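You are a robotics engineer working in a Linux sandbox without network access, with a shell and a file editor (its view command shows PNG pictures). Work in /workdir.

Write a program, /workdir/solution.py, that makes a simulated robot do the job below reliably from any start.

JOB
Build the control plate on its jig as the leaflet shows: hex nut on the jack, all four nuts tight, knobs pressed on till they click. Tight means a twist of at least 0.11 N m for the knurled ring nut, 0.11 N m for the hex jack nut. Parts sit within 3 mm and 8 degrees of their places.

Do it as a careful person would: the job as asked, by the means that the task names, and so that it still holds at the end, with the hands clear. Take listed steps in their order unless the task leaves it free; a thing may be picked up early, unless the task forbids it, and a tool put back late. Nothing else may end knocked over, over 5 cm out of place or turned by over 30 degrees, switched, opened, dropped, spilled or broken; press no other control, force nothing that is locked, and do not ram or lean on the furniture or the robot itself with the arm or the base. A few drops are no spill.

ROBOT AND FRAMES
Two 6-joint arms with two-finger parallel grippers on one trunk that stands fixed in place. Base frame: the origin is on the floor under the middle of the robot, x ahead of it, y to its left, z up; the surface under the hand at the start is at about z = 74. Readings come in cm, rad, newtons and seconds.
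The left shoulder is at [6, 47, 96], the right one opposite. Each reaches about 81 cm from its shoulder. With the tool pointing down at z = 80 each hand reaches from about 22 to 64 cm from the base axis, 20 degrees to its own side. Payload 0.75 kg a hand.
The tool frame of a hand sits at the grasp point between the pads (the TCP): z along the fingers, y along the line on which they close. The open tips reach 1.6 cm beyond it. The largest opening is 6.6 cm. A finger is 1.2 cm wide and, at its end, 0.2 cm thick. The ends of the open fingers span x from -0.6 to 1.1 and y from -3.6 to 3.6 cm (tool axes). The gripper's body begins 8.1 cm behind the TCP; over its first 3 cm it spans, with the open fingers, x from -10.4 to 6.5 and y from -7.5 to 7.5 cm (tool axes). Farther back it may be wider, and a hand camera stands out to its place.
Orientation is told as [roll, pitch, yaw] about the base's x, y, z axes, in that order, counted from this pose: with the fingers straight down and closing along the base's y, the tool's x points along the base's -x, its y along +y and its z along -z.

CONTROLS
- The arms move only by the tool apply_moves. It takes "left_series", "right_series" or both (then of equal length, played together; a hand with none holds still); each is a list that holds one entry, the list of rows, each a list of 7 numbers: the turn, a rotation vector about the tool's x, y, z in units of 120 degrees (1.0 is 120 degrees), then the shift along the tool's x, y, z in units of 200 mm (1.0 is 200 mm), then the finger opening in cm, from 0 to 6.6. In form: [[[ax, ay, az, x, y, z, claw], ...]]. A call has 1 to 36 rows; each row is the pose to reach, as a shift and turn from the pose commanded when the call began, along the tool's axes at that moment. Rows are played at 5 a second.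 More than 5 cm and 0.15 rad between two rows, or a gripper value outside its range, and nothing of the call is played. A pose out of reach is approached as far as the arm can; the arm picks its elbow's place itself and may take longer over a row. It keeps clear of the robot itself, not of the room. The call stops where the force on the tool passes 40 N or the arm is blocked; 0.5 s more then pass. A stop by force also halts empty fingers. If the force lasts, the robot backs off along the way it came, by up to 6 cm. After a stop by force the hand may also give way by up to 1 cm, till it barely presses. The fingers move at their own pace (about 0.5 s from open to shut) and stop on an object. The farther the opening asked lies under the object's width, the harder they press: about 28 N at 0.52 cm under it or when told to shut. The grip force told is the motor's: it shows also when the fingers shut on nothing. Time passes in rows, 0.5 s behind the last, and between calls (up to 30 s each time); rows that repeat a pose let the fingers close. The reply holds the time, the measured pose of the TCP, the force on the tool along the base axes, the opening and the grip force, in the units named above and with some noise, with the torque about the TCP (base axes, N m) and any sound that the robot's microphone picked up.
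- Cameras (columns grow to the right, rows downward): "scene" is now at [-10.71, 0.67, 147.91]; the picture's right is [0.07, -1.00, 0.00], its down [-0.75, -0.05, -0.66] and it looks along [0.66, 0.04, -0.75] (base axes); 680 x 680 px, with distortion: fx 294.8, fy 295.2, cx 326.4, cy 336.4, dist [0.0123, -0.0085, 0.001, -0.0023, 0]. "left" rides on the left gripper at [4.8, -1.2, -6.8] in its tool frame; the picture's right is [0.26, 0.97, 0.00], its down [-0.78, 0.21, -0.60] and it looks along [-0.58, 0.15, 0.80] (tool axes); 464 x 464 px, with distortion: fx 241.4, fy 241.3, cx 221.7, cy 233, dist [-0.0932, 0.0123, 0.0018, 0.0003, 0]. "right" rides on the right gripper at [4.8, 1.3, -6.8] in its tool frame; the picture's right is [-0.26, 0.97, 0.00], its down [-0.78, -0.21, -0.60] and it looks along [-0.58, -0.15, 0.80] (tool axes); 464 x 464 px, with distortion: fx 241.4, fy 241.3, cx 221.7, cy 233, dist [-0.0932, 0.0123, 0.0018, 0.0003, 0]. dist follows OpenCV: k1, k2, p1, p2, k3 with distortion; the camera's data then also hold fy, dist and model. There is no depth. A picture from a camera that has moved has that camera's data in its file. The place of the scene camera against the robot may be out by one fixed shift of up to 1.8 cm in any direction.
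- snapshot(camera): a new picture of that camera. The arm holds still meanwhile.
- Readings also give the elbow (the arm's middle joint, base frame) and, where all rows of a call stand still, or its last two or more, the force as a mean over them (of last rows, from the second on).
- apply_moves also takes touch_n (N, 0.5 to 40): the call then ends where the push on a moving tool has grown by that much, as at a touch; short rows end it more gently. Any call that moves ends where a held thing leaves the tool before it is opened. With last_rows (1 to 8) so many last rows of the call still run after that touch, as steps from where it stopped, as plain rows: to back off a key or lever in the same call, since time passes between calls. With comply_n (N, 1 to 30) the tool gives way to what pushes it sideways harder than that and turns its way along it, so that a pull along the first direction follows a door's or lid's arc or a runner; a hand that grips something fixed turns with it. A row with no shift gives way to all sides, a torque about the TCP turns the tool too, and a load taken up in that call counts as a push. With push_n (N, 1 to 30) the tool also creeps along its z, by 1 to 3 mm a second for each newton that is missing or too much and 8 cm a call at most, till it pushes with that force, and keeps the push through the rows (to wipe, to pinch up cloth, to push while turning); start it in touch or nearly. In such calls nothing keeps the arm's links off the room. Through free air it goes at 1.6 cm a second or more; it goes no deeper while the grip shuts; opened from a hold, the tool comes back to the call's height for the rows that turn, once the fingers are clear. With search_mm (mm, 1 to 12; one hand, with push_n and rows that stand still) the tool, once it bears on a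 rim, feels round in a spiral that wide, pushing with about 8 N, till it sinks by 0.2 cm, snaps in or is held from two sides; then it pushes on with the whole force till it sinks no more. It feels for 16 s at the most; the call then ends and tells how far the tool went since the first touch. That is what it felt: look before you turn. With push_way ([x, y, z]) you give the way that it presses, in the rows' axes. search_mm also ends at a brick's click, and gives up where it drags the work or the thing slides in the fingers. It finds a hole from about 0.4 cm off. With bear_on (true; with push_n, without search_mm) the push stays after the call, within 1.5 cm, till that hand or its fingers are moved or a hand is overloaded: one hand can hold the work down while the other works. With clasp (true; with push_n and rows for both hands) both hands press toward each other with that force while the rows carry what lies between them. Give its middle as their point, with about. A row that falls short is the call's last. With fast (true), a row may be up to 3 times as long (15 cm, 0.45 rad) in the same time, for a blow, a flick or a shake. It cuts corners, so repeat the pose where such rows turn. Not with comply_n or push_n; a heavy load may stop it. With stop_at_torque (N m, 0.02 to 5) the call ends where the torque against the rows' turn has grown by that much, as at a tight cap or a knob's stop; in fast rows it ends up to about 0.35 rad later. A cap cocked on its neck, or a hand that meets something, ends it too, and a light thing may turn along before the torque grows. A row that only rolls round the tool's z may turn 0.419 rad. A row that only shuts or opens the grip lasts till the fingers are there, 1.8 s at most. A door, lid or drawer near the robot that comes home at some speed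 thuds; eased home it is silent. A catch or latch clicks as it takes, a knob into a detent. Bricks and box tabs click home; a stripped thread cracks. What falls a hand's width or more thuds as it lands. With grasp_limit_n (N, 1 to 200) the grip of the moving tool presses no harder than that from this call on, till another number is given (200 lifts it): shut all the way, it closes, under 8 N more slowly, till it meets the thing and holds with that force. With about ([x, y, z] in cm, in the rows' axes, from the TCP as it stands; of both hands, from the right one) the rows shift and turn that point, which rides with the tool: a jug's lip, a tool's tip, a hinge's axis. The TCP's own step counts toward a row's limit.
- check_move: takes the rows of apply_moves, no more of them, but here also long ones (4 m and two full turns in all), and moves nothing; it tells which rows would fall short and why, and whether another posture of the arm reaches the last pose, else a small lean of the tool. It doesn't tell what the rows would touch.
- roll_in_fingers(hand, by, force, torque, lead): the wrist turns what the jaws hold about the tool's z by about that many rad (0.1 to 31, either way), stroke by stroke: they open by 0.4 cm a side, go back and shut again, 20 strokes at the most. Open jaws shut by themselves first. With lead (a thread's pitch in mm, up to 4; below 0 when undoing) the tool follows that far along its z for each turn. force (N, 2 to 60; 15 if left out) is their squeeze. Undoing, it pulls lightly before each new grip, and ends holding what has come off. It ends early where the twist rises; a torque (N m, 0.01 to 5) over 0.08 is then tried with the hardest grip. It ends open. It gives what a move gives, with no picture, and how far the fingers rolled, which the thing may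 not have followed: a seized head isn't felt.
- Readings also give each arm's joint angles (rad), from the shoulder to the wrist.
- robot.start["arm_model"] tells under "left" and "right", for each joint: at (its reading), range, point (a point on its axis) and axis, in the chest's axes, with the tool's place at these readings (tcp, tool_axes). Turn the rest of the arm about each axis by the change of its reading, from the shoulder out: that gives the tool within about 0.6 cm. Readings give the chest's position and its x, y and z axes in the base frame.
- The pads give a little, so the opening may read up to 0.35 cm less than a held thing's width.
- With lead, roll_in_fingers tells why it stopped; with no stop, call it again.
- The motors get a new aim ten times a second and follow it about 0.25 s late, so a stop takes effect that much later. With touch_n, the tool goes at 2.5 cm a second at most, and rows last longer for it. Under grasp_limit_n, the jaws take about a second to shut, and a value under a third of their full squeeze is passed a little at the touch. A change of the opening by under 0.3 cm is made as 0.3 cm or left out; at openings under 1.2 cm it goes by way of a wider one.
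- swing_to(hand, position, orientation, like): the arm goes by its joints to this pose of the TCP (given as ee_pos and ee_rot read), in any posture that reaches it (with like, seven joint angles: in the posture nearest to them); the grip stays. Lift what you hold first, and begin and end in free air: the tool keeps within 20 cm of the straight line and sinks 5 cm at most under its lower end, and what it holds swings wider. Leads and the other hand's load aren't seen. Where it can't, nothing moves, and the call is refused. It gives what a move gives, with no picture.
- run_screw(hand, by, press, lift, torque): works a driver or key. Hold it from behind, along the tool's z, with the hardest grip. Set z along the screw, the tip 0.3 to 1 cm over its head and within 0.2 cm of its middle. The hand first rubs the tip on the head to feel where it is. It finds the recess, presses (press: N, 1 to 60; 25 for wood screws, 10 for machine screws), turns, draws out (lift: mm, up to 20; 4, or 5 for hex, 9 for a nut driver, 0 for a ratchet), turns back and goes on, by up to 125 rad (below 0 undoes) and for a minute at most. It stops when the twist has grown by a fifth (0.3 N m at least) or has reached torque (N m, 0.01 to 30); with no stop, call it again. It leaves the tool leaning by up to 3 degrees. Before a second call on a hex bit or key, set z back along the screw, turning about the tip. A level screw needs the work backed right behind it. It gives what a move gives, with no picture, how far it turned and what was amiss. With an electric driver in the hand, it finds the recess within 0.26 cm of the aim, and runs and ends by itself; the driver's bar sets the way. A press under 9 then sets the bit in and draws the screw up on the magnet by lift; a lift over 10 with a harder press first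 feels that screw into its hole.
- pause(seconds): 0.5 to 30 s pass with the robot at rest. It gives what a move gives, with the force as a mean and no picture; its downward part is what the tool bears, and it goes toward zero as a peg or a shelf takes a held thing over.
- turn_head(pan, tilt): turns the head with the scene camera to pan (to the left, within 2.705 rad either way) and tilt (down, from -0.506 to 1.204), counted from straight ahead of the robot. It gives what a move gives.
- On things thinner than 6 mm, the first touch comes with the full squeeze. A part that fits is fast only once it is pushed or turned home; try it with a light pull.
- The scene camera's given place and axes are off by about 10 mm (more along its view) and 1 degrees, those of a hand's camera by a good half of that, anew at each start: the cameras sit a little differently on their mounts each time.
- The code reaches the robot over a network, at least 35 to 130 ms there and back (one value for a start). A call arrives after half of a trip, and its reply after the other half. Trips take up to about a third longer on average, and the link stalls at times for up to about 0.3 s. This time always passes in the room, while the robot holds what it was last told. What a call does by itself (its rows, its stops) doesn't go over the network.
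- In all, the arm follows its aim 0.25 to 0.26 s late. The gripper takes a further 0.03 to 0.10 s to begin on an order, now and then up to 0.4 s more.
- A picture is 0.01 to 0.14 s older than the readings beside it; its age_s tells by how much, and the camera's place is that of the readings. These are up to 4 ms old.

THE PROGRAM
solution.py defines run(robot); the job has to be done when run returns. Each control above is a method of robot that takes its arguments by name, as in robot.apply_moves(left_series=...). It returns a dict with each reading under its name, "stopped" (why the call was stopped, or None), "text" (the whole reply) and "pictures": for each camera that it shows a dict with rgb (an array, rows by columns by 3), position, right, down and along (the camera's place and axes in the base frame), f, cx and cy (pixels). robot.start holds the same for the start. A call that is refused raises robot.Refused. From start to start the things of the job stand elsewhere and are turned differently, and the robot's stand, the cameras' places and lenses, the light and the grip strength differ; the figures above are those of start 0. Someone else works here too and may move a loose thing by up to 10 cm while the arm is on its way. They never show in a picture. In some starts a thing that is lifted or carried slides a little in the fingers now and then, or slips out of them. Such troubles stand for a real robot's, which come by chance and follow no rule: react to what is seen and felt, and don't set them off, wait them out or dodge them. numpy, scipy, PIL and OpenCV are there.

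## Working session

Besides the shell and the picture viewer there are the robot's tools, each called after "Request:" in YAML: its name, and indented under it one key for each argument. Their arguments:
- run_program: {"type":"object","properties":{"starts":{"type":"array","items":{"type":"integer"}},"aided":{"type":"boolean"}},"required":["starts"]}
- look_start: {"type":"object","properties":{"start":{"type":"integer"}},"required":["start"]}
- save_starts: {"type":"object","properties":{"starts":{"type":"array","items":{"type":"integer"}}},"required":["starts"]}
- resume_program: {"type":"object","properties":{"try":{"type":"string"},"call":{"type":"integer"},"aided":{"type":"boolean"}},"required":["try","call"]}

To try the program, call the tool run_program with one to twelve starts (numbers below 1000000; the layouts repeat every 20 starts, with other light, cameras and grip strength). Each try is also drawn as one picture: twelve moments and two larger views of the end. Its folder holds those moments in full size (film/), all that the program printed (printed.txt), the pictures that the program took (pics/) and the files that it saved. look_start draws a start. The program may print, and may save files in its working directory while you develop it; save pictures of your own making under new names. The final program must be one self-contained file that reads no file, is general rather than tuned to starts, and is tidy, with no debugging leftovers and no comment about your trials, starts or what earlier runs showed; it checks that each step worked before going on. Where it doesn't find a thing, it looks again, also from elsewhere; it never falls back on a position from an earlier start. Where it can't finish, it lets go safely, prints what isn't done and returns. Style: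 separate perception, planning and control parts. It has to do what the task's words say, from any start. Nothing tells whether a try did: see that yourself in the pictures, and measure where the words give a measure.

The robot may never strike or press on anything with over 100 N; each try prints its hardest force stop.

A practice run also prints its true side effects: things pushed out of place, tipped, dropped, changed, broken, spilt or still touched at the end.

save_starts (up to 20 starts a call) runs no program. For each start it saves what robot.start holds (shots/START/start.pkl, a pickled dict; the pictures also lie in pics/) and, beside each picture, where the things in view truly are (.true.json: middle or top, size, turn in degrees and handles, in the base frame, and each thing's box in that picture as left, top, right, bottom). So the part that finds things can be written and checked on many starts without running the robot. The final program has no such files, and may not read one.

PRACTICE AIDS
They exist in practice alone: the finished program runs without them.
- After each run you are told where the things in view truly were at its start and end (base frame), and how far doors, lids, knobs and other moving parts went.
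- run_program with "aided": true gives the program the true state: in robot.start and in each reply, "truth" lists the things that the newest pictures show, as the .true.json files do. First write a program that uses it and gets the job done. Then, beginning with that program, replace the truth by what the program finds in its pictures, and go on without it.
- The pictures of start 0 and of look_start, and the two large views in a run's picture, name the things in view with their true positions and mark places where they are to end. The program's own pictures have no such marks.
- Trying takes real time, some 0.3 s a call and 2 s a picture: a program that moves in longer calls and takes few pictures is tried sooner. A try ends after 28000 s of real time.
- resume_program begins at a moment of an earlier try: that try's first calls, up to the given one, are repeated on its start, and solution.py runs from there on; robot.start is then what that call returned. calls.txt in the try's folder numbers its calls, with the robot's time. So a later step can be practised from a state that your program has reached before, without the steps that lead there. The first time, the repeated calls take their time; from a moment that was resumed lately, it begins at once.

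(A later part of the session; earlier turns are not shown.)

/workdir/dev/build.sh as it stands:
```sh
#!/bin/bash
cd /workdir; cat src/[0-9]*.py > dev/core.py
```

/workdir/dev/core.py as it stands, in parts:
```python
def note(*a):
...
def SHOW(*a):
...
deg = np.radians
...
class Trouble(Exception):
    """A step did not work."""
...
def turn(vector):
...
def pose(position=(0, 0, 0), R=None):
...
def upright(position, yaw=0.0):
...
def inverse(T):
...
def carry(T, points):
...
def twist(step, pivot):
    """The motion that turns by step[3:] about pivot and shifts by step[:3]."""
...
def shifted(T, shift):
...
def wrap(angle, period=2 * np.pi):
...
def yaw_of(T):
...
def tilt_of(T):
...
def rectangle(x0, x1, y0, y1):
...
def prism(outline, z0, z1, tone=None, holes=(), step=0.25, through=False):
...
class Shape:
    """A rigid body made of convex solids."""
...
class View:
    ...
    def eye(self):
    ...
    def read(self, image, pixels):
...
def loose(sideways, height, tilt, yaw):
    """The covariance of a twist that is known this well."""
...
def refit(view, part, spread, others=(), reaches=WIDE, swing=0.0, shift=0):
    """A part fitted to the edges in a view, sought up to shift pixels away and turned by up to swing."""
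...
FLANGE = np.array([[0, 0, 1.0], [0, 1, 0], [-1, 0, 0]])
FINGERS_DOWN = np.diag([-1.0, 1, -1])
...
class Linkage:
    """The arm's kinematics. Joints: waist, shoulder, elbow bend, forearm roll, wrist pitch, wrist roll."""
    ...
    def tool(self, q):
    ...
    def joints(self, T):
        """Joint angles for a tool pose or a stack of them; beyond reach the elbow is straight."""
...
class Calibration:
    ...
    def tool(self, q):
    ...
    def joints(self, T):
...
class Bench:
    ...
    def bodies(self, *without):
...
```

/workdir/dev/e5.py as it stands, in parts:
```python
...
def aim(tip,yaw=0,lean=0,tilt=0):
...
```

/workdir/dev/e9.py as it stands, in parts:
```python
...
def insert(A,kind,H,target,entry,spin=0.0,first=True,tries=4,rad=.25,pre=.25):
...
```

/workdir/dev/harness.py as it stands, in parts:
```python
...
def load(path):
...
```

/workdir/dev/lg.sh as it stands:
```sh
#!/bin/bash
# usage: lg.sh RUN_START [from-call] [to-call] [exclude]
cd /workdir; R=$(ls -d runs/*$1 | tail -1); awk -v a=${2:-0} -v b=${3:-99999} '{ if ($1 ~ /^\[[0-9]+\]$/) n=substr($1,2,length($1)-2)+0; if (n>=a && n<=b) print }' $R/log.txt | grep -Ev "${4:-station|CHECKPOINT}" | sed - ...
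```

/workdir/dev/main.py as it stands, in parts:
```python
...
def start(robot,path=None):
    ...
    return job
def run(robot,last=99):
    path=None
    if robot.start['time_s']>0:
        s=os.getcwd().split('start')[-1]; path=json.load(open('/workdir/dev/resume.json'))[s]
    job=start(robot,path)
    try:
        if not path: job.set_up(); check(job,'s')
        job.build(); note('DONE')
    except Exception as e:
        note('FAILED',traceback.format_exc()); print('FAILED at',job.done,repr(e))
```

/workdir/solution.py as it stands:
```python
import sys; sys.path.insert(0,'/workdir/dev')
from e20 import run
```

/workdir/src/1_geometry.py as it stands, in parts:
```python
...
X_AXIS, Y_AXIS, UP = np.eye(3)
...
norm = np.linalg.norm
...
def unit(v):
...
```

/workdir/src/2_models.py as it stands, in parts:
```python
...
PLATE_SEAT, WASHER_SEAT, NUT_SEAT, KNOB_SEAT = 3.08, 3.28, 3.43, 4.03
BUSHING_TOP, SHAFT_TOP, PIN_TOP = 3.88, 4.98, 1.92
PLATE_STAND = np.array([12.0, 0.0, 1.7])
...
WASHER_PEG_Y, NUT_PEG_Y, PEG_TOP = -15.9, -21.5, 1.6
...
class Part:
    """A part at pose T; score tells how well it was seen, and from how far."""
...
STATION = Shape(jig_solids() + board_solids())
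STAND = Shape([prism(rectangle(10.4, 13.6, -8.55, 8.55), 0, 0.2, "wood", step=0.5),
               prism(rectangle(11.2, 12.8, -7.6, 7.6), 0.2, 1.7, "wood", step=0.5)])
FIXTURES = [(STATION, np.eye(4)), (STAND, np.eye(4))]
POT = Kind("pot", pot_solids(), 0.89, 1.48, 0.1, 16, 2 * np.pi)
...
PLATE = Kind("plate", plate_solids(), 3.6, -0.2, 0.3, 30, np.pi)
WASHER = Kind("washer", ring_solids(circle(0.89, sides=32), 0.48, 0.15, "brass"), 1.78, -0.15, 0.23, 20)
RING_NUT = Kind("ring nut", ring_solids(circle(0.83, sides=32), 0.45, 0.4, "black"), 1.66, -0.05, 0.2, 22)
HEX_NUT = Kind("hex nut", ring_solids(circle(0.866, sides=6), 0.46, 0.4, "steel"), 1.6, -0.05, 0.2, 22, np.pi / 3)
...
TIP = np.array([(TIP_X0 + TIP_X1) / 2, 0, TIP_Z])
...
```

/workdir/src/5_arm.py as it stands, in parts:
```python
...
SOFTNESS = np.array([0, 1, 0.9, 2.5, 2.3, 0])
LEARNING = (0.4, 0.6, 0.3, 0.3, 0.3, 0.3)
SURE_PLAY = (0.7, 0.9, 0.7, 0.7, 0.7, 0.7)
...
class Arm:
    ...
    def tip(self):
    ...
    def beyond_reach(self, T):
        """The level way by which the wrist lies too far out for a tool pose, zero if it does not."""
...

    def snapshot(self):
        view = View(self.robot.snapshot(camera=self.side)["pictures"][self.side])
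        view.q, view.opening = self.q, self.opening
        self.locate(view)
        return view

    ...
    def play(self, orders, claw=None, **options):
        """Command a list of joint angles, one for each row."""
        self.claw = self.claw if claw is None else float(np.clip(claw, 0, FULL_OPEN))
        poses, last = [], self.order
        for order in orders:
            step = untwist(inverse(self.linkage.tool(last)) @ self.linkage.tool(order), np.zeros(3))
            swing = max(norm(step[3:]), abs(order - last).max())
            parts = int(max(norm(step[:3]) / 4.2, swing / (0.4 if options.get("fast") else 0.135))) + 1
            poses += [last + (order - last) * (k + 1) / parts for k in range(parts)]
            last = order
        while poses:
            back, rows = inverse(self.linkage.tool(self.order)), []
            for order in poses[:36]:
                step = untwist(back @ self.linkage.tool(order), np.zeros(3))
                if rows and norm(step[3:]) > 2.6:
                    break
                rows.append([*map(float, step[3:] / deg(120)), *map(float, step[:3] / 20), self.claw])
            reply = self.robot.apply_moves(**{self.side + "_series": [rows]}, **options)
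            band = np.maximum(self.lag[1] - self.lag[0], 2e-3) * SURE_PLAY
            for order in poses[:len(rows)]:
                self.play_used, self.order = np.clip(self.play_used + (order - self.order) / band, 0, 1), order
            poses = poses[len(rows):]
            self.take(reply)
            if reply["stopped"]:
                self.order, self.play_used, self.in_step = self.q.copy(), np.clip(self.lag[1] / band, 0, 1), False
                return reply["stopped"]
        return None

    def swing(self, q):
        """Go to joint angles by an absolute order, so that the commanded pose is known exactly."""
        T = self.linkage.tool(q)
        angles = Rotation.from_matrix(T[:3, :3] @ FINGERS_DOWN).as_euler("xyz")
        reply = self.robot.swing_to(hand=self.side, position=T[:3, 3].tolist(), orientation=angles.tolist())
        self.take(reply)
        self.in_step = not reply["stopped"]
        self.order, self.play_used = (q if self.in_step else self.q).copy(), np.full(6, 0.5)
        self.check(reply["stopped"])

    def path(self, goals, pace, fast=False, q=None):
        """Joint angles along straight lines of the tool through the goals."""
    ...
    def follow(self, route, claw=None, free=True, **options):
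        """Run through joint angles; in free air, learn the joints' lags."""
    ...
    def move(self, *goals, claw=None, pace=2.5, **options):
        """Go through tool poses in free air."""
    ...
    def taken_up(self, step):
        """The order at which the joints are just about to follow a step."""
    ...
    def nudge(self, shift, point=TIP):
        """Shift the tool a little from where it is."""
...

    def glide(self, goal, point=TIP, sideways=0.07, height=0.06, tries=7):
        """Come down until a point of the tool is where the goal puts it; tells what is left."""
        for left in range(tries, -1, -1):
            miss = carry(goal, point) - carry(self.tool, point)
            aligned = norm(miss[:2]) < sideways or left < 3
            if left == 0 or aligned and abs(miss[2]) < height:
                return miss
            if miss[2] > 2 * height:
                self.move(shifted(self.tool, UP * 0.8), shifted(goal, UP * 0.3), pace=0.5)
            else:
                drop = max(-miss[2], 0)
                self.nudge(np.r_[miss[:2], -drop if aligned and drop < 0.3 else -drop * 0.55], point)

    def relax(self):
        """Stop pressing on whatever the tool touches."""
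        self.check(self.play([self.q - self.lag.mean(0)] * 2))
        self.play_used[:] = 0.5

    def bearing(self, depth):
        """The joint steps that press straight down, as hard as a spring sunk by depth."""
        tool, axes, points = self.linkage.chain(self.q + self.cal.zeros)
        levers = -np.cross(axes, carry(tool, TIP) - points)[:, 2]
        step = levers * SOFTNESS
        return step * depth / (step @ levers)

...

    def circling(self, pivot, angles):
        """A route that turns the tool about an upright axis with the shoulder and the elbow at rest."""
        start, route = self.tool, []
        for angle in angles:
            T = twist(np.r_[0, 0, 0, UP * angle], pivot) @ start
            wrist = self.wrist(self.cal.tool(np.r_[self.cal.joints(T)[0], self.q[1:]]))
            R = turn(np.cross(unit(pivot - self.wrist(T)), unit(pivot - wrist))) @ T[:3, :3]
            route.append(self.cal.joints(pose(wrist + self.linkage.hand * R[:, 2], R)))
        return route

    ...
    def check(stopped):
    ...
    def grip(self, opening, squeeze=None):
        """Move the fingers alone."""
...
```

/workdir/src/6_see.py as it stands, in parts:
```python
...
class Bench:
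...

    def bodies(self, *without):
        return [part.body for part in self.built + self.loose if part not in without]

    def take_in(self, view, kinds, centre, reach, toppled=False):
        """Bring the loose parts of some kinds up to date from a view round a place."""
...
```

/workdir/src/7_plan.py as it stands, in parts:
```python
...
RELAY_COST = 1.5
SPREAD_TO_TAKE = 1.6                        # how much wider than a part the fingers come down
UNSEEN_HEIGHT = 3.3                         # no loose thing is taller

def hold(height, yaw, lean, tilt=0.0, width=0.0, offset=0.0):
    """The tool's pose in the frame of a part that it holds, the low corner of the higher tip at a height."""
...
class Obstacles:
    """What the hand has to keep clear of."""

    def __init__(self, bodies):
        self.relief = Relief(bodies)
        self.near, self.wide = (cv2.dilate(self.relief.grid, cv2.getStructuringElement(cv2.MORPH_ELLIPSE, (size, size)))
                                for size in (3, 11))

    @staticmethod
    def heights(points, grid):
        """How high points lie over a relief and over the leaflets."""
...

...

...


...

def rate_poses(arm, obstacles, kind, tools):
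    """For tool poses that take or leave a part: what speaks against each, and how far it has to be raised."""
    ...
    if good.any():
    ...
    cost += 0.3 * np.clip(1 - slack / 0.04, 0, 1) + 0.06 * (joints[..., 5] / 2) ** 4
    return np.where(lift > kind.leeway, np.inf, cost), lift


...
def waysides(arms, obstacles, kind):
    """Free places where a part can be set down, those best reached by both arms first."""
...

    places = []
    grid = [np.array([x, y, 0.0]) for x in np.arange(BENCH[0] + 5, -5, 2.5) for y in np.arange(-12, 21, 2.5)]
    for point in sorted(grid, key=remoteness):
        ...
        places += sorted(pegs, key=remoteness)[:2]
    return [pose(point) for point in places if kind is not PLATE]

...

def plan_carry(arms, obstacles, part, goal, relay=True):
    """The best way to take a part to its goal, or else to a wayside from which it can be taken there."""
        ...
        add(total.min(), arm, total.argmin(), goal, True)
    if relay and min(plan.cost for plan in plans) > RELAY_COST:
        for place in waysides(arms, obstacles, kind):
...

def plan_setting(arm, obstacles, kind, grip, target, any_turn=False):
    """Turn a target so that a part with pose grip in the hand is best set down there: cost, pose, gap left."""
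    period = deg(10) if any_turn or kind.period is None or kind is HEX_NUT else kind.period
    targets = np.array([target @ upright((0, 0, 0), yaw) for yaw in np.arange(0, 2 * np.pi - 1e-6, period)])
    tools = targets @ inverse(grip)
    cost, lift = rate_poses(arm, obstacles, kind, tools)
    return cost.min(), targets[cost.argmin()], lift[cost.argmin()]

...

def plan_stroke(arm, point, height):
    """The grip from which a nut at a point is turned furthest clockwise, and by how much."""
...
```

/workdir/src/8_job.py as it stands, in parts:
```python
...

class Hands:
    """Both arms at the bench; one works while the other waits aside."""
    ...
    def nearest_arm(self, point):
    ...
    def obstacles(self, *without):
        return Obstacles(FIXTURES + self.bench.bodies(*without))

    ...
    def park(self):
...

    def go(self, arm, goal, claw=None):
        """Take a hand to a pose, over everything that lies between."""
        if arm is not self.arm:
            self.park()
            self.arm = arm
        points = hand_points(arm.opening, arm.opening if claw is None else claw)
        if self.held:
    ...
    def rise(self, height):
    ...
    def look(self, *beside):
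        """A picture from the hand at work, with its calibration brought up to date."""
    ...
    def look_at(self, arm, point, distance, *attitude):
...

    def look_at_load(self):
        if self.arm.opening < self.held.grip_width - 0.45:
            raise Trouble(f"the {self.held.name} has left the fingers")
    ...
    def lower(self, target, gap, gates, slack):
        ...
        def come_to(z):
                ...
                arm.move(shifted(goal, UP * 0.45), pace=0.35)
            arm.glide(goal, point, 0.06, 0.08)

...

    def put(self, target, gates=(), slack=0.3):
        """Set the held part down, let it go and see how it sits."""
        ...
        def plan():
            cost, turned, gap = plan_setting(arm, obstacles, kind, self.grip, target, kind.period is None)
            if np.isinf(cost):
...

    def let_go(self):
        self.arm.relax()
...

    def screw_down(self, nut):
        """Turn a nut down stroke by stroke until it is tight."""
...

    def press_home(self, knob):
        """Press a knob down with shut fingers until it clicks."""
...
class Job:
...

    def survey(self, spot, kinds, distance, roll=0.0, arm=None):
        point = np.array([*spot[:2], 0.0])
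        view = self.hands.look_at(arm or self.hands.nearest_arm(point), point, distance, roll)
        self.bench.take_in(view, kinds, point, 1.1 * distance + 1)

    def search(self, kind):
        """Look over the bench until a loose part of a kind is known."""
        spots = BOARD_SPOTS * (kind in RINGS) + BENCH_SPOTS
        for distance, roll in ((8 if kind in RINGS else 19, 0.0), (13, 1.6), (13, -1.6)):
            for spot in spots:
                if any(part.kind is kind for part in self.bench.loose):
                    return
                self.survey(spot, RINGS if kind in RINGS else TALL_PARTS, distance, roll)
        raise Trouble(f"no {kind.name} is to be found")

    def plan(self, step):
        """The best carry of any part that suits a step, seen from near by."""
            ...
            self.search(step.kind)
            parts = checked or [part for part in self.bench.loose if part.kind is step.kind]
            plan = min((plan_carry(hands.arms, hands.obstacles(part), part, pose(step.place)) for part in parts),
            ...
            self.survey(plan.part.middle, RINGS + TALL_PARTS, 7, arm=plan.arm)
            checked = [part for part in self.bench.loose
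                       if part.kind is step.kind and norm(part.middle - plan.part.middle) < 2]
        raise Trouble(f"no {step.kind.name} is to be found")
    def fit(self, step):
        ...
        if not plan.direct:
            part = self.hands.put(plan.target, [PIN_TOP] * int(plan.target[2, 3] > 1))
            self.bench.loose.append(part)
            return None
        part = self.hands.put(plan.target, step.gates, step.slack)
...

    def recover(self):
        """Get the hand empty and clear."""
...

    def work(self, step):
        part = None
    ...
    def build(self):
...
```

```bash
cd /workdir/dev; cat > t21.py <<'E'
from harness import *
import re
np.set_printoptions(precision=2,suppress=True,linewidth=200)
from e5 import aim
st=pickle.load(open(f'../shots/3/start.pkl','rb'))
L=Linkage(st['arm_model']['right'],np.array(st['chest position']))
r=48;h=.7; G=aim((6+r*np.cos(h),-47+r*np.sin(h),83),h); q0=L.joints(G)
O=[];J=[]
for l in open('../runs/030_start3/log.txt'):
    a=re.findall(r'\[([^\]]*)\]',l)
    O.append(np.array(a[1].split(),float)*1e-3); J.append(np.array(a[2].split(),float)*1e-3)
O=np.array(O);J=np.array(J)
D=[]
for s in (1,3):
    st=pickle.load(open(f'../shots/{s}/start.pkl','rb'))
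    LL={k:Linkage(st['arm_model'][k],np.array(st['chest position'])) for k in('left','right')}
    for r in pickle.load(open(f'../runs/028_start{s}/recs.pkl','rb')): D.append((LL[r[0]],*r[2:6],r[1]))
res=np.array([(q1-q0_)-(o1-o0) for _,q0_,o0,q1,o1,i in D])
def rnd(x,s): return np.round(x/s)*s
out=[]
frames={'tool':np.eye(3),'down':FINGERS_DOWN,'flange':FLANGE.T,'flipx':np.diag([1.,-1,-1]),'flipz':np.diag([-1.,-1,1])}
reps={'rv':lambda R,s:Rotation.from_rotvec(rnd(Rotation.from_matrix(R).as_rotvec(),s)).as_matrix(),
'quat':lambda R,s:Rotation.from_quat(rnd(Rotation.from_matrix(R).as_quat(),s/2)).as_matrix(),
'mat':lambda R,s:Rotation.from_matrix(rnd(R,s)).as_matrix()}
for fn,F in frames.items():
  for rn,f in reps.items():
    for s in(.005,.01,.02,1/128,deg(.5),deg(1)):
        g=lambda T:pose(T[:3,3],f(T[:3,:3]@F,s)@F.T)
        P=np.array([L.joints(g(L.tool(q0+o)))-q0-o for o in O])
        c=[np.corrcoef(np.diff(P[:,j]),np.diff((J-O)[:,j]))[0,1] for j in(3,5)]
        P=np.array([(L_.joints(g(L_.tool(o1)))-o1)-(L_.joints(g(L_.tool(o0)))-o0) for L_,q0_,o0,q1,o1,i in D])
        c2=[np.corrcoef(P[:,j],res[:,j].clip(-.015,.015))[0,1] for j in(3,4,5)]
        out.append((np.nansum(c),np.nansum(c2),fn,rn,round(s,4),np.array(c),np.array(c2)))
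for o in sorted(out,key=lambda o:-o[0])[:6]: print(*o[2:])
print()
for o in sorted(out,key=lambda o:-o[1])[:6]: print(*o[2:])
E
python3 t21.py 2>/dev/null
```

```text
flipx quat 0.0078 [0.28 0.19] [-0.07 -0.02 -0.04]
tool quat 0.0078 [0.28 0.19] [-0.07 -0.02 -0.04]
flipz quat 0.0078 [0.28 0.19] [-0.07 -0.02 -0.04]
down quat 0.0078 [0.28 0.19] [-0.07 -0.02 -0.04]
down mat 0.0175 [0.35 0.08] [ 0.09 -0.    0.05]
tool mat 0.0175 [0.35 0.08] [ 0.09 -0.    0.05]

flange mat 0.02 [-0.04  0.22] [0.12 0.02 0.15]
flipx mat 0.02 [-0.04  0.22] [0.12 0.02 0.15]
down mat 0.02 [-0.04  0.22] [0.12 0.02 0.15]
flipz mat 0.02 [-0.04  0.22] [0.12 0.02 0.15]
tool mat 0.02 [-0.04  0.22] [0.12 0.02 0.15]
flipz rv 0.0087 [ 0.12 -0.13] [0.03 0.06 0.13]
```

```bash
cd /workdir; W=170 dev/lg.sh 027_start12 0 99999 'station|CHECKPOINT|held|home|found|gate|seen|plan' | awk '/STEP 9/,/STEP 10/' | cut -c1-190 | head -50;  W=170 dev/lg.sh 027_start12 0 99999 'station|CHECKPOINT|held|home|found|gate|seen|plan' | awk '/STEP 12/,/STEP 13/' | head -40
```

```text
[398] STEP 9 ring nut
[407] grip [0.029 0.039 0.054] 1.560 29.000 [2.02 -21.294 1.634]
[437] put ring nut 0.714 [-0.009 6.303 3.861] [-0.001 0. 0. ]
[449] regrip [0.018 0.029 0.131] 1.580 [-0.004 6.092 3.754]
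[453] stroke False 5.200 5.200 None 2.637 [0.01 -0.03 0. ] [0.213 6.184 3.665] [-1.2 0.9 2.9] 1.580
[456] nut 0.614 [-0.007 6.249 3.73 ] 0.439 0.009
[465] regrip [0.003 -0.058 -0.055] 1.560 [0.014 6.16 3.736]
[469] stroke False 5.200 10.400 None 2.630 [-0.08 -0.01 0.03] [0.054 6.268 3.683] [1.4 -2.3 5.6] 1.560
[472] nut 0.596 [-0.031 6.239 3.686] 0.979 0.002
[479] regrip [0.012 0.064 -0.006] 1.560 [0.085 6.053 3.669]
[483] stroke False 5.200 15.600 None 2.628 [-0.08 0.03 0.08] [0.21 6.244 3.595] [1.2 -1.2 3.9] 1.560
[486] nut 0.541 [-0.04 6.307 3.645] 0.894 0.007
[497] regrip [0.044 -0.047 -0.109] 1.560 [-0.032 6.209 3.732]
[501] stroke False 5.200 20.800 None 2.630 [-0.19 -0.12 0.04] [0.023 6.316 3.661] [-0.9 1.4 3. ] 1.560
[504] nut 0.544 [-0.056 6.284 3.553] 0.758 -0.013
[515] regrip [-0.127 -0.042 -0.124] 1.560 [0.045 6.217 3.666]
[519] stroke True 5.200 26.000 None 2.625 [-0.13 -0.02 0.06] [0.111 6.261 3.582] [-2.4 2.3 4. ] 1.560
[522] nut 0.454 [-0.055 6.313 3.462] 0.509 -0.037
[529] regrip [0.058 -0.019 0.007] 1.560 [-0.023 6.193 3.504]
[533] stroke True 5.200 31.200 None 2.624 [-0.1 0.05 0.08] [0.159 6.238 3.46 ] [3. -5.3 10.6] 1.560
[536] nut 0.626 [-0.039 6.286 3.341] 0.301 0.002
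[543] regrip [0.011 0.051 -0.048] 1.560 [-0.004 6.107 3.568]
[547] stroke True 5.200 36.400 None 2.629 [-0.27 -0.11 0.04] [0.193 6.197 3.475] [-3.9 4.4 4.4] 1.560
[550] nut 0.595 [-0.031 6.267 3.311] 0.073 0.001
[561] regrip [0.148 -0.012 0.093] 1.600 [-0.018 6.13 3.439]
[563] TEXT left stopped in row 11 (left hand): the torque grew by the amount asked; the commanded pose is now the measured one ["left joints allow a turn about the tool's
[563] stroke True 5.200 41.600 stopped in row 11 (left hand): the torque grew by the amount asked; the commanded pose is now the measured one -1.332 [-0.15 -0.1 -0.11] [-
[566] nut 0.689 [-0.015 6.277 3.401] 0.496 0.005
[567] STEP 10 ring nut
[912] STEP 12 hex nut
[927] grip [0.126 0.074 0.072] 1.420 29.100 [10.723 -21.566 1.494]
[957] put hex nut 0.603 [0.04 -6.292 3.892] [-0.014 -0.014 0. ]
[962] regrip [-0.017 0.071 -0.001] 1.420 [0.214 -6.33 3.882]
[965] stroke False 4.873 4.873 None 2.581 [-0.11 -0.05 -0.02] [0.048 -6.152 3.812] [4.5 3.7 4. ] 1.420
[968] nut 0.778 [0.01 -6.232 3.859] 0.855 0.006
[976] regrip [0.016 0.085 0.054] 1.420 [0.14 -6.376 3.764]
[979] stroke False 4.194 9.067 None 2.572 [0.04 -0.21 0.06] [0.108 -6.138 3.754] [-5.1 -6.5 3.3] 1.420
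[982] nut 0.689 [0.042 -6.209 3.801] 0.425 -0.016
[989] regrip [-0.058 0.049 -0.027] 1.400 [0.216 -6.363 3.808]
[992] stroke False 4.182 13.249 None 2.585 [-0.03 0.11 0.01] [0.078 -6.065 3.725] [1.7 1.3 9.5] 1.400
[995] nut 0.710 [0.055 -6.193 3.813] 0.438 0.006
[1005] regrip [0.064 0.085 -0.232] 1.400 [0.085 -6.35 4.042]
[1008] stroke False 4.195 17.444 None 2.577 [-0.16 0.14 0.04] [0.189 -6.154 3.982] [-1.1 -1.3 7.4] 1.400
[1011] nut 0.724 [0.058 -6.17 3.766] 0.182 -0.025
[1021] regrip [0.092 0.077 -0.044] 1.420 [0.13 -6.317 3.779]
[1024] stroke False 4.169 21.614 None 2.593 [0.13 -0.06 0.04] [0.104 -6.179 3.737] [-1.6 -2.9 9.4] 1.400
[1027] nut 0.685 [0.074 -6.184 3.724] 0.503 -0.000
[1035] regrip [0.066 -0.01 -0.006] 1.400 [0.114 -6.293 3.73 ]
[1038] stroke False 4.187 25.800 None 2.577 [0.09 -0.18 0.07] [0.138 -6.224 3.662] [-8.2 -9.7 3.1] 1.400
[1041] nut 0.746 [0.069 -6.172 3.651] 0.288 0.003
[1049] regrip [-0.043 0.013 0.051] 1.420 [0.216 -6.303 3.578]
[1052] stroke True 4.192 29.993 None 2.577 [0.03 -0.04 0.03] [0.163 -6.134 3.463] [-5.2 -7.7 9.6] 1.420
[1055] nut 0.661 [0.097 -6.185 3.619] 0.612 0.015
[1061] regrip [0.02 0.038 -0.029] 1.400 [0.218 -6.304 3.641]
[1064] TEXT right stopped in row 7 (right hand): the torque grew by the amount asked; the commanded pose is now the measured one ["right joints allow a turn about the too
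[1064] stroke True 4.207 34.200 stopped in row 7 (right hand): the torque grew by the amount asked; the commanded pose is now the measured one 1.667 [0.16 -0.06 -0.05] [-
[1067] nut 0.509 [0.01 -6.2 3.595] 0.404 -0.066
[1073] regrip [0.061 0.034 0.007] 1.440 [0.121 -6.28 3.541]
[1075] TEXT right stopped in row 3 (right hand): the torque grew by the amount asked; the commanded pose is now the measured one ["right joints allow a turn about the too
[1075] stroke True 5.034 39.234 stopped in row 3 (right hand): the torque grew by the amount asked; the commanded pose is now the measured one -2.166 [0.16 -0.08 0.06] [0
[1078] nut 0.600 [0.03 -6.283 3.472] 0.589 0.067
[1079] STEP 13 knob
```

```bash
cd /workdir; python3 - <<'E'
import re
def sub(f,a,b,n=1):
    s=open(f).read(); assert s.count(a)>=1,(f,a); open(f,'w').write(s.replace(a,b,n))
def between(f,a,b,new):
    s=open(f).read(); i=s.index(a); j=s.index(b,i); open(f,'w').write(s[:i]+new+s[j:])
m='src/2_models.py'
sub(m,'''FIXTURES = [''','''PLATFORM = Shape([prism(rectangle(0, 20, -45, 45), 0, 82.9, step=20)])      # the robot's own, in the base frame
FIXTURES = [''')
sub(m,'"brass"), 1.78, -0.15, 0.23, 20)','"brass"), 1.78, -0.12, 0.22, 20)')
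a='src/5_arm.py'
between(a,'    def glide(self','    def relax(self','''    def glide(self, goal, point=TIP, sideways=0.08, over=0.07, under=0.14):
        """Come down until a point of the tool is where the goal puts it; tells what is left."""
        for left in range(8, -1, -1):
            miss = carry(goal, point) - carry(self.tool, point)
            drop = -miss[2]
            aligned = norm(miss[:2]) < sideways * (1 + 0.2 * max(0, 5 - left))
            if left == 0 or aligned and -under < drop < over:
                note('glide', 8 - left, miss)
                return miss
            if drop < -under:
                self.move(shifted(self.tool, UP * (1.2 - drop)), shifted(goal, UP * 0.5), pace=0.5)
            else:
                share = 1.0 if drop < 0.3 and (aligned or left < 4) else 0.6
                self.nudge(np.r_[miss[:2], -max(drop * share - CREEP, 0)], point)

''')
sub(a,'LEARNING =','CREEP = 0.04                                # how far a hand that has come down sinks on in one call\nLEARNING =')
p='src/7_plan.py'
sub(p,'def rate_poses(arm, obstacles, kind, tools):','def rate_poses(arm, obstacles, kind, tools, extra=0.0):')
sub(p,'np.where(lift > kind.leeway, np.inf, cost)','np.where(lift > kind.leeway + extra, np.inf, cost)')
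sub(p,'cost, lift = rate_poses(arm, obstacles, kind, tools)\n    return cost.min()','cost, lift = rate_poses(arm, obstacles, kind, tools, 0.25)\n    return cost.min()')
j='src/8_job.py'
sub(j,'return Obstacles(FIXTURES + self.bench.bodies(*without))','return Obstacles(FIXTURES + [(PLATFORM, self.arms[0].cal.base)] + self.bench.bodies(*without))')
sub(j,'arm.glide(goal, point, 0.06, 0.08)','arm.glide(goal, point, 0.06, 0.1)')
between(j,'    def screw_down(self','    def press_home(self','''    def stroke(self, nut, torque, slow):
        """Grip a nut and turn it clockwise: how far it went, and whether the torque stopped it."""
        arm, height = self.arm, max(nut.T[2, 3] + 0.1, NUT_SEAT + 0.17)
        start, arc = plan_stroke(arm, nut, height)
        if norm(arm.tip - nut.middle) > 0.8:
            self.go(arm, shifted(start, UP * 2.5), nut.kind.grip_width + SPREAD_TO_TURN)
            arm.move(shifted(start, UP * 0.6), pace=0.8)
        else:
            back = wrap(arm.q[5] - arm.cal.joints(start)[5] - 2.5) + 2.5
            arm.check(arm.follow(arm.circling(nut.middle, back, 0.36), free=False, fast=True))
        for _ in range(3):
            miss = arm.glide(start, sideways=0.13, over=0.12, under=height - NUT_SEAT - 0.04)
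            arm.grip(0)
            note('regrip', miss, arm.opening, arm.tip)
            if -0.32 < arm.opening - nut.kind.grip_width < -0.02 or arm.tip[2] > NUT_SEAT + 0.15:
                break
            arm.grip(nut.kind.grip_width + SPREAD_TO_TURN)
            self.rise(1.0)
        if not -0.35 < arm.opening - nut.kind.grip_width < 0.2:
            raise Trouble(f"the fingers missed the {nut.kind.name}")
        arm.play([arm.taken_up(arm.bearing(0.2) * [0, 1, 0, 0, 0, 0]) + arm.bearing(0.2)])
        roll = arm.q[5]
        route = arm.circling(nut.middle, -arc, 0.13 if slow else 0.36)
        stopped = arm.follow(route, free=False, fast=not slow, stop_at_torque=torque)
        note('stroke', slow, torque, arc, arm.q[5] - roll, bool(stopped), arm.moment, arm.tip, arm.force, arm.opening, (arm.q - arm.order)[5])
        nut.T = upright(nut.T[:3, 3], yaw_of(arm.tool @ pose(R=FINGERS_DOWN)))
        arm.relax(nut.kind.grip_width + SPREAD_TO_TURN)
        return arm.q[5] - roll, bool(stopped)

    def screw_down(self, nut):
        """Turn a nut down stroke by stroke until it is tight, then once more, harder."""
        self.choose(self.nearest_arm(nut.middle))
        turned, unseen, stops, torque = 0.0, 0.0, 0, SEATING_TORQUE
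        while turned < 70 and stops < 8:
            gone, stopped = self.stroke(nut, torque, slow=turned > 22 or nut.T[2, 3] < NUT_SEAT + 0.12)
            turned, unseen, stops = turned + gone, unseen + gone, stops + stopped
            if stopped or unseen > 3.5:
                view, unseen = self.look(), 0.0
                seen = refit(view, nut, loose(0.04, 0.12, 0.02, 0.05), FIXTURES + self.bench.bodies(nut))
                note('nut', turned, seen.score, seen.T[:3, 3], np.degrees(tilt_of(seen.T)), yaw_of(inverse(nut.T) @ seen.T))
                SHOW(view, [seen], 'nut')
                nut.T = upright(seen.T[:3, 3], yaw_of(nut.T))
            if stopped and stops > 1 and gone < 1.2 and nut.T[2, 3] < NUT_SEAT + 0.2:
                self.rise(2.6)
                return
            torque = FINAL_TORQUE if stopped else SEATING_TORQUE
        raise Trouble(f"the {nut.kind.name} does not get tight")

''')
sub(j,'''        if arm is not self.arm:
            self.park()
            self.arm = arm
''','''        self.choose(arm)
''')
sub(j,'''    def go(self''','''    def choose(self, arm):
        if arm is not self.arm:
            self.park()
            self.arm = arm

    def go(self''')
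sub(j,'class Hands:','''SEATING_TORQUE, FINAL_TORQUE = 0.13, 0.19


class Hands:''')
between(a,'    def relax(self','    def bearing(self','''    def relax(self, claw=None):
        """Stop pressing on whatever the tool touches."""
        self.check(self.play([self.q - self.lag.mean(0)] * 2, claw))
        self.play_used[:] = 0.5

''')
sub(a,'''    def circling(self, pivot, angles):''','''    def circling(self, pivot, arc, pace):''')
sub(a,'        for angle in angles:','        for angle in np.linspace(0, arc, int(abs(arc) / pace) + 2)[1:]:')
sub(p,'UNSEEN_HEIGHT =','SPREAD_TO_TURN = 0.95                       # and how much wider than a nut they turn back\nUNSEEN_HEIGHT =')
s=open(p).read(); i=s.index('def plan_stroke')
open(p,'w').write(s[:i]+'''def plan_stroke(arm, nut, height):
    """The grip from which a nut is turned furthest clockwise, and by how much."""
    out = nut.middle - arm.shoulder
    place = upright(nut.middle * [1, 1, 0], np.arctan2(out[1], out[0]))
    leans = [lean for lean in deg(np.arange(0, 40, 0.5))
             if not arm.beyond_reach(shifted(place @ hold(height, 0, -lean), UP * 0.5)).any()]
    if not leans:
        raise Trouble("the nut is out of reach")
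    if leans[0] < deg(3):
        start, arc = place @ pose(UP * height, turn(-Y_AXIS * leans[0])) @ hold(0, 2.6, 0) @ pose(X_AXIS * 0.15), 5.2
    else:
        lean = leans[0] + deg(4.5)
        arc = 2 * np.arccos(np.sin(leans[0]) / np.sin(lean))
        start = place @ hold(height, arc / 2, -lean)
    if nut.kind is HEX_NUT:
        skew = (yaw_of(start @ pose(R=FINGERS_DOWN)) - yaw_of(nut.T) + 0.1) % nut.kind.period - 0.1
        start, arc = twist(np.r_[0, 0, 0, -UP * skew], nut.middle) @ start, arc - skew
    return start, arc
''')
E
cat dev/t12.py
```

```text
import sys,pickle,json,time
sys.path.insert(0,'/workdir/dev')
from harness import *
class R: pass
def setup(s):
    r=R(); r.start=pickle.load(open(f'/workdir/shots/{s}/start.pkl','rb')); th={}
    for cam in('scene','left','right'):
        for t in json.load(open(f'/workdir/shots/{s}/pics/000_{cam}.true.json'))['things']: th[(t['name'],tuple(np.round(t['centre'],1)))]=t
    th=list(th.values()); origin=np.array([t['centre'] for t in th if t['name']=='bare control plate'][0])-[12,0,0]; origin[2]=74
    arms=[Arm(r,k) for k in('left','right')]
    for a in arms: a.cal.base=pose(-origin)
    return arms,[Part(k,T) for k,T in truth_parts(th,origin)],origin
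if __name__=='__main__':
  for s in map(int,sys.argv[1:]):
    arms,P,o=setup(s); built=[]; line=[]; t=time.time()
    P=[p for p in P if p.kind in TALL_PARTS]+[Part(PLATE,pose(PLATE_STAND))]+[Part(WASHER,pose(PEGS[i]+([0,-1.8,-1.1] if i%2 else 0))) for i in range(4)]+[Part(RING_NUT if i<7 else HEX_NUT,pose(PEGS[i])) for i in range(4,8)]
    steps=[(POT,y,1.8) for y in POST_Y[:3]]+[(JACK,POST_Y[3],.78),(PLATE,0,3.08)]+[(WASHER,y,3.28) for y in POST_Y]+[(RING_NUT if y>-5 else HEX_NUT,y,3.75) for y in POST_Y]+[(KNOB,y,4.2) for y in POST_Y[:3]]
    for kind,y,z in steps:
        goal=pose((0,y,z)); C=[p for p in P if p.kind is kind]
        if not C: line.append(kind.name[0]+'?'); continue
        ob=lambda p:Obstacles([(STATION,np.eye(4)),(STAND,np.eye(4))]+[q.body for q in P+built if q is not p])
        c=min((plan_carry(arms,ob(p),p,goal) for p in C),key=lambda c:c.cost); txt=kind.name[:2]+':'
        for leg in range(3):
            T=c.part.T@c.grasp; txt+=f"{c.arm.side[0].upper()}{np.degrees(np.arccos(-T[2,2])):.0f}"
            if kind is PLATE: txt+=f"/t{np.degrees(T[2,1]):.0f}/y{carry(T,TIP)[1]:.1f}"
            if c.direct or not np.isfinite(c.cost): break
            txt+='p' if c.target[2,3]>1 else '>'; c.part.T=c.target; c=plan_carry(arms,ob(c.part),c.part,goal)
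        line.append(txt+f'({c.cost:.1f})'); P.remove(c.part); built.append(Part(kind,goal))
    arcs=[]
    for y in POST_Y:
        arcs.append(round(max(plan_stroke(a,np.array([0,y,0.]),3.55)[1] for a in arms if norm((a.shoulder-[0,y,0])[:2])<70),1))
    print(s,o[:2],' '.join(line),np.array(arcs),f'{time.time()-t:.0f}s')
```

```bash
cd /workdir; cat > dev/ed.py <<'E'
def sub(f,a,b,n=1):
    s=open(f).read(); assert s.count(a)>=1,(f,a); open(f,'w').write(s.replace(a,b,n))
def between(f,a,b,new):
    s=open(f).read(); i=s.index(a); j=s.index(b,i) if b else len(s); open(f,'w').write(s[:i]+new+s[j:])
g,m,v,f,a,see,p,j=['/workdir/src/'+n for n in('1_geometry.py','2_models.py','3_view.py','4_find.py','5_arm.py','6_see.py','7_plan.py','8_job.py')]
E
python3 - <<'E'
import sys; sys.path.insert(0,'dev')
from ed import *
sub(j,'back = wrap(arm.q[5] - arm.cal.joints(start)[5] - 2.5) + 2.5','back = wrap(yaw_of(start @ inverse(arm.tool)) - 2.5) + 2.5')
between(a,'    def circling(self','    @staticmethod\n    def check','''    def circling(self, pivot, arc, pace):
        """A route that turns the tool about an upright axis; if it hardly leans, shoulder and elbow rest."""
        start, route = self.tool, []
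        for angle in np.linspace(0, arc, int(abs(arc) / pace) + 2)[1:]:
            T = twist(np.r_[0, 0, 0, UP * angle], pivot) @ start
            if -start[2, 2] > np.cos(deg(5.5)):
                wrist = self.wrist(self.cal.tool(np.r_[self.cal.joints(T)[0], self.q[1:]]))
                R = turn(np.cross(unit(pivot - self.wrist(T)), unit(pivot - wrist))) @ T[:3, :3]
                T = pose(wrist + self.linkage.hand * R[:, 2], R)
            route.append(self.cal.joints(T))
        return route

''')
sub(a,'''            reply = self.robot.apply_moves(**{self.side + "_series": [rows]}, **options)''','''            reply = self.call("apply_moves", **{self.side + "_series": [rows]}, **options)''')
sub(a,'''reply = self.robot.swing_to(hand''','''reply = self.call("swing_to", hand''')
sub(a,'''    def snapshot(self):''','''    def call(self, control, **arguments):
        try:
            return getattr(self.robot, control)(**arguments)
        except self.robot.Refused as refusal:
            raise Trouble(f"a move was refused: {refusal}") from None

    def snapshot(self):''')
sub(p,'''    places = []
    grid''','''    if kind is PLATE:
        return [pose(PLATE_STAND)]
    places = []
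    grid''')
sub(p,'return [pose(point) for point in places if kind is not PLATE]','return [pose(point) for point in places]')
sub(p,'if relay and min(plan.cost for plan in plans) > RELAY_COST:','if kind is not PLATE and min(plan.cost for plan in plans) > RELAY_COST:')
sub(p,'part, goal, relay=True):','part, goal):')
sub(p,'def plan_setting(arm, obstacles, kind, grip, target, any_turn=False):','def plan_setting(arm, obstacles, kind, grip, target, extra, any_turn=False):')
sub(p,'kind, tools, 0.25)','kind, tools, extra)')
sub(p,'period = deg(10) if any_turn or kind.period is None or kind is HEX_NUT else kind.period','period = deg(10) if any_turn or kind.period is None or kind is HEX_NUT else kind.period')
sub(j,'''    def put(self, target, gates=(), slack=0.3):''','''    def put(self, target, gates=(), slack=0.3, extra=0.25):''')
sub(j,'self.grip, target, kind.period is None)','self.grip, target, extra)')
sub(j,'''    def look_at_load(self):
        if self.arm.opening < self.held.grip_width - 0.45:''','''    def holds(self):
        return self.held is not None and self.arm.opening > self.held.grip_width - 0.45

    def look_at_load(self):
        if not self.holds():''')
between(j,'    def let_go(self','    def stroke(self','''    def set_aside(self):
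        """Put the held part down on the free spot that suits its grip best."""
        obstacles, kind = self.obstacles(), self.held
        self.rise(2.5)
        self.look_at_load()
        settings = [plan_setting(self.arm, obstacles, kind, self.grip, place, 1.5, kind is not PLATE)
                    for place in waysides(self.arms, obstacles, kind) if place[2, 3] != PEG_TOP]
        return self.put(min(settings, key=lambda setting: setting[0])[1], extra=1.5)

    def let_go(self):
        self.arm.relax()
        if self.holds() or self.held is None:
            self.arm.grip(self.arm.opening + 1.2)
        self.held = None
        self.rise(2.6)

''')
between(j,'    def survey(self','    def search(self','''    def survey(self, spot, kinds, distance, roll=0.0, arm=None):
        point = np.array([*spot[:2], 0.0])
        view = self.hands.look_at(arm or self.hands.nearest_arm(point), point, distance, roll)
        self.bench.take_in(view, kinds, point, 1.1 * distance + 1)

    def retrieve(self, kind, spot):
        """Look for a part that was lost near a spot."""
        known = len(self.bench.all(kind))
        for distance, roll in ((9, 0.0), (13, 1.6), (13, -1.6)):
            self.survey(spot, (kind,), distance, roll)
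            if len(self.bench.all(kind)) > known:
                return

''')
sub(j,'if any(part.kind is kind for part in self.bench.loose):','if self.bench.all(kind):')
sub(j,'parts = checked or [part for part in self.bench.loose if part.kind is step.kind]','parts = checked or self.bench.all(step.kind)')
sub(j,'''            checked = [part for part in self.bench.loose
                       if part.kind is step.kind and norm(part.middle - plan.part.middle) < 2]''','''            checked = [part for part in self.bench.all(step.kind) if norm(part.middle - plan.part.middle) < 2]''')
sub(see,'''    def bodies(self, *without):''','''    def all(self, kind):
        return [part for part in self.loose if part.kind is kind]

    def bodies(self, *without):''')
sub(j,'''            part = self.hands.put(plan.target, [PIN_TOP] * int(plan.target[2, 3] > 1))
            self.bench.loose.append(part)
            return None''','''            self.note_down(self.hands.put(plan.target, [PIN_TOP] * int(plan.target[2, 3] > 1)))
            return None''')
between(j,'    def recover(self','    def work(self','''    def note_down(self, part):
        """Remember a part that was set aside, looking for it if it was not seen well."""
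        if part.score > 0.45:
            self.bench.loose.append(part)
        else:
            self.retrieve(part.kind, part.middle)

    def recover(self):
        """Get the hand empty and clear, and find again what it has lost."""
        hands = self.hands
        for _ in range(4):
            try:
                if hands.holds():
                    self.note_down(hands.set_aside())
                elif hands.arm:
                    kind, spot = hands.held, hands.arm.tip
                    hands.let_go()
                    if kind:
                        self.retrieve(kind, spot)
                return
            except Trouble as trouble:
                note('TROUBLE in recovery', trouble)
                continue
        raise Trouble("the hand does not get free")

''')
sub('dev/t12.py','[(STATION,np.eye(4)),(STAND,np.eye(4))]+','FIXTURES+[(PLATFORM,arms[0].cal.base)]+')
sub('dev/t12.py','np.array([0,y,0.]),3.55','Part(RING_NUT,pose((0,y,3.43))),3.55')
sub('dev/main.py',"job.build(); note('DONE')","job.build(); note('DONE'); extra(job)")
sub('dev/main.py',"def run(robot","""def extra(job):
    s=int(os.getcwd().split('start')[-1])
    if s not in(100,115,111): return
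    H=job.hands; nut=[p for p in job.bench.built if p.kind is HEX_NUT][0]; H.choose(H.nearest_arm(nut.middle))
    for t in(.25,.3,.4,.5,.7,1.): note('OVER',t,H.stroke(nut,t,True))
    H.rise(2.6); H.park()
def run(robot""")
E
dev/build.sh; cd dev; python3 t12.py 0 2 5 7 11 12 13 14 15 16
```

```text
0 [40. 10.] po:L0(0.0) po:L0(0.0) po:L0(0.0) ja:L0(0.0) pl:L3/t0/y-0.1(0.0) wa:L9(0.4) wa:L20(1.4) wa:R16(1.0) wa:R9(0.5) ri:L20(1.2) ri:R0>L0(0.0) ri:R16(0.8) he:R9(0.2) kn:L0(0.0) kn:L0(0.0) kn:L0(0.0) [5.2 5.2 5.2 5.2] 4s
2 [50. -5.] po:L12(0.8) po:R12(0.6) po:L0>R3(0.0) ja:L0>R0(0.0) pl:R31/t8/y-6.1(3.0) wa:R20(1.2) wa:R12(0.5) wa:R3(0.3) wa:R3(0.4) ri:R20(0.8) ri:R12(0.3) ri:R3(0.0) he:R0(0.0) kn:L16(0.6) kn:R20(1.2) kn:L30(2.7) [1.5 1.6 5.2 5.2] 2s
5 [ 40. -10.] po:R0(0.0) po:L16(1.2) po:R20(1.6) ja:R0(0.0) pl:R3/t0/y0.1(0.0) wa:R0(0.2) wa:R0(0.2) wa:R0(0.3) wa:R0(0.3) ri:R0(0.0) ri:R0(0.0) ri:R0(0.0) he:R0(0.0) kn:R0(0.0) kn:R0(0.0) kn:L0>R0(0.0) [5.2 5.2 5.2 5.2] 2s
7 [40.  5.] po:L0(0.0) po:L0(0.0) po:L0(0.0) ja:R12(0.6) pl:L12/t0/y0.8(0.2) wa:L20(1.3) wa:R16(0.8) wa:R6(0.4) wa:R0(0.3) ri:R25(1.3) ri:R16(0.6) ri:R6(0.1) he:R0(0.0) kn:L0(0.0) kn:L0(0.0) kn:R6(0.1) [5.2 5.2 5.2 5.2] 2s
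11 [ 40. -10.] po:R0(0.0) po:R0(0.0) po:R6(0.3) ja:R0(0.0) pl:R3/t0/y0.1(0.0) wa:R0(0.2) wa:R0(0.2) wa:R0(0.3) wa:R0(0.3) ri:R0(0.0) ri:R0(0.0) ri:R0(0.0) he:R0(0.0) kn:L9(0.2) kn:R9(0.3) kn:L0>R0(0.0) [5.2 5.2 5.2 5.2] 2s
12 [40.  0.] po:L0(0.0) po:L0(0.0) po:R0(0.0) ja:L12(0.8) pl:R20/t0/y-2.9(0.7) wa:R12(0.8) wa:R6(0.3) wa:R0(0.3) wa:R0(0.3) ri:R16(0.6) ri:R6(0.1) ri:R0(0.0) he:R0(0.0) kn:L0(0.0) kn:L0(0.0) kn:R0(0.0) [5.2 5.2 5.2 5.2] 2s
13 [40.  5.] po:L0(0.0) po:L0(0.0) po:L0(0.0) ja:R0(0.0) pl:L12/t0/y0.8(0.2) wa:L20(1.3) wa:R16(0.8) wa:R6(0.4) wa:R0(0.3) ri:R25(1.3) ri:R16(0.6) ri:R6(0.1) he:R0(0.0) kn:L0(0.0) kn:L0(0.0) kn:L0(0.0) [5.2 5.2 5.2 5.2] 3s
14 [40.  0.] po:L0(0.0) po:L0(0.0) po:L6(0.1) ja:L12(0.8) pl:L20/t0/y2.9(0.7) wa:R12(0.8) wa:R6(0.3) wa:R0(0.3) wa:R0(0.3) ri:R16(0.6) ri:R6(0.1) ri:R0(0.0) he:R0(0.0) kn:L0(0.0) kn:L0(0.0) kn:L6(0.2) [5.2 5.2 5.2 5.2] 2s
15 [ 40. -10.] po:R0(0.0) po:R0(0.0) po:R0(0.0) ja:L0>R0(0.0) pl:R3/t0/y0.1(0.0) wa:R0(0.2) wa:R0(0.2) wa:R0(0.3) wa:R0(0.3) ri:R0(0.0) ri:R0(0.0) ri:R0(0.0) he:R0(0.0) kn:R0(0.0) kn:R0(0.0) kn:R20(1.3) [5.2 5.2 5.2 5.2] 2s
16 [40. 10.] po:L0(0.0) po:L0(0.0) po:L0(0.0) ja:L6(0.1) pl:L3/t0/y-0.1(0.0) wa:L9(0.4) wa:L20(1.4) wa:R16(1.0) wa:R9(0.5) ri:L20(1.2) ri:R0>L0(0.0) ri:R16(0.7) he:R9(0.2) kn:L0(0.0) kn:L0(0.0) kn:L0(0.0) [5.2 5.2 5.2 5.2] 4s
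```

```bash
cd /workdir; echo "import sys; sys.path.insert(0,'/workdir/dev')
from main import run" > solution.py; dev/build.sh; python3 -c "import solution"
```

```text
(no output)
```

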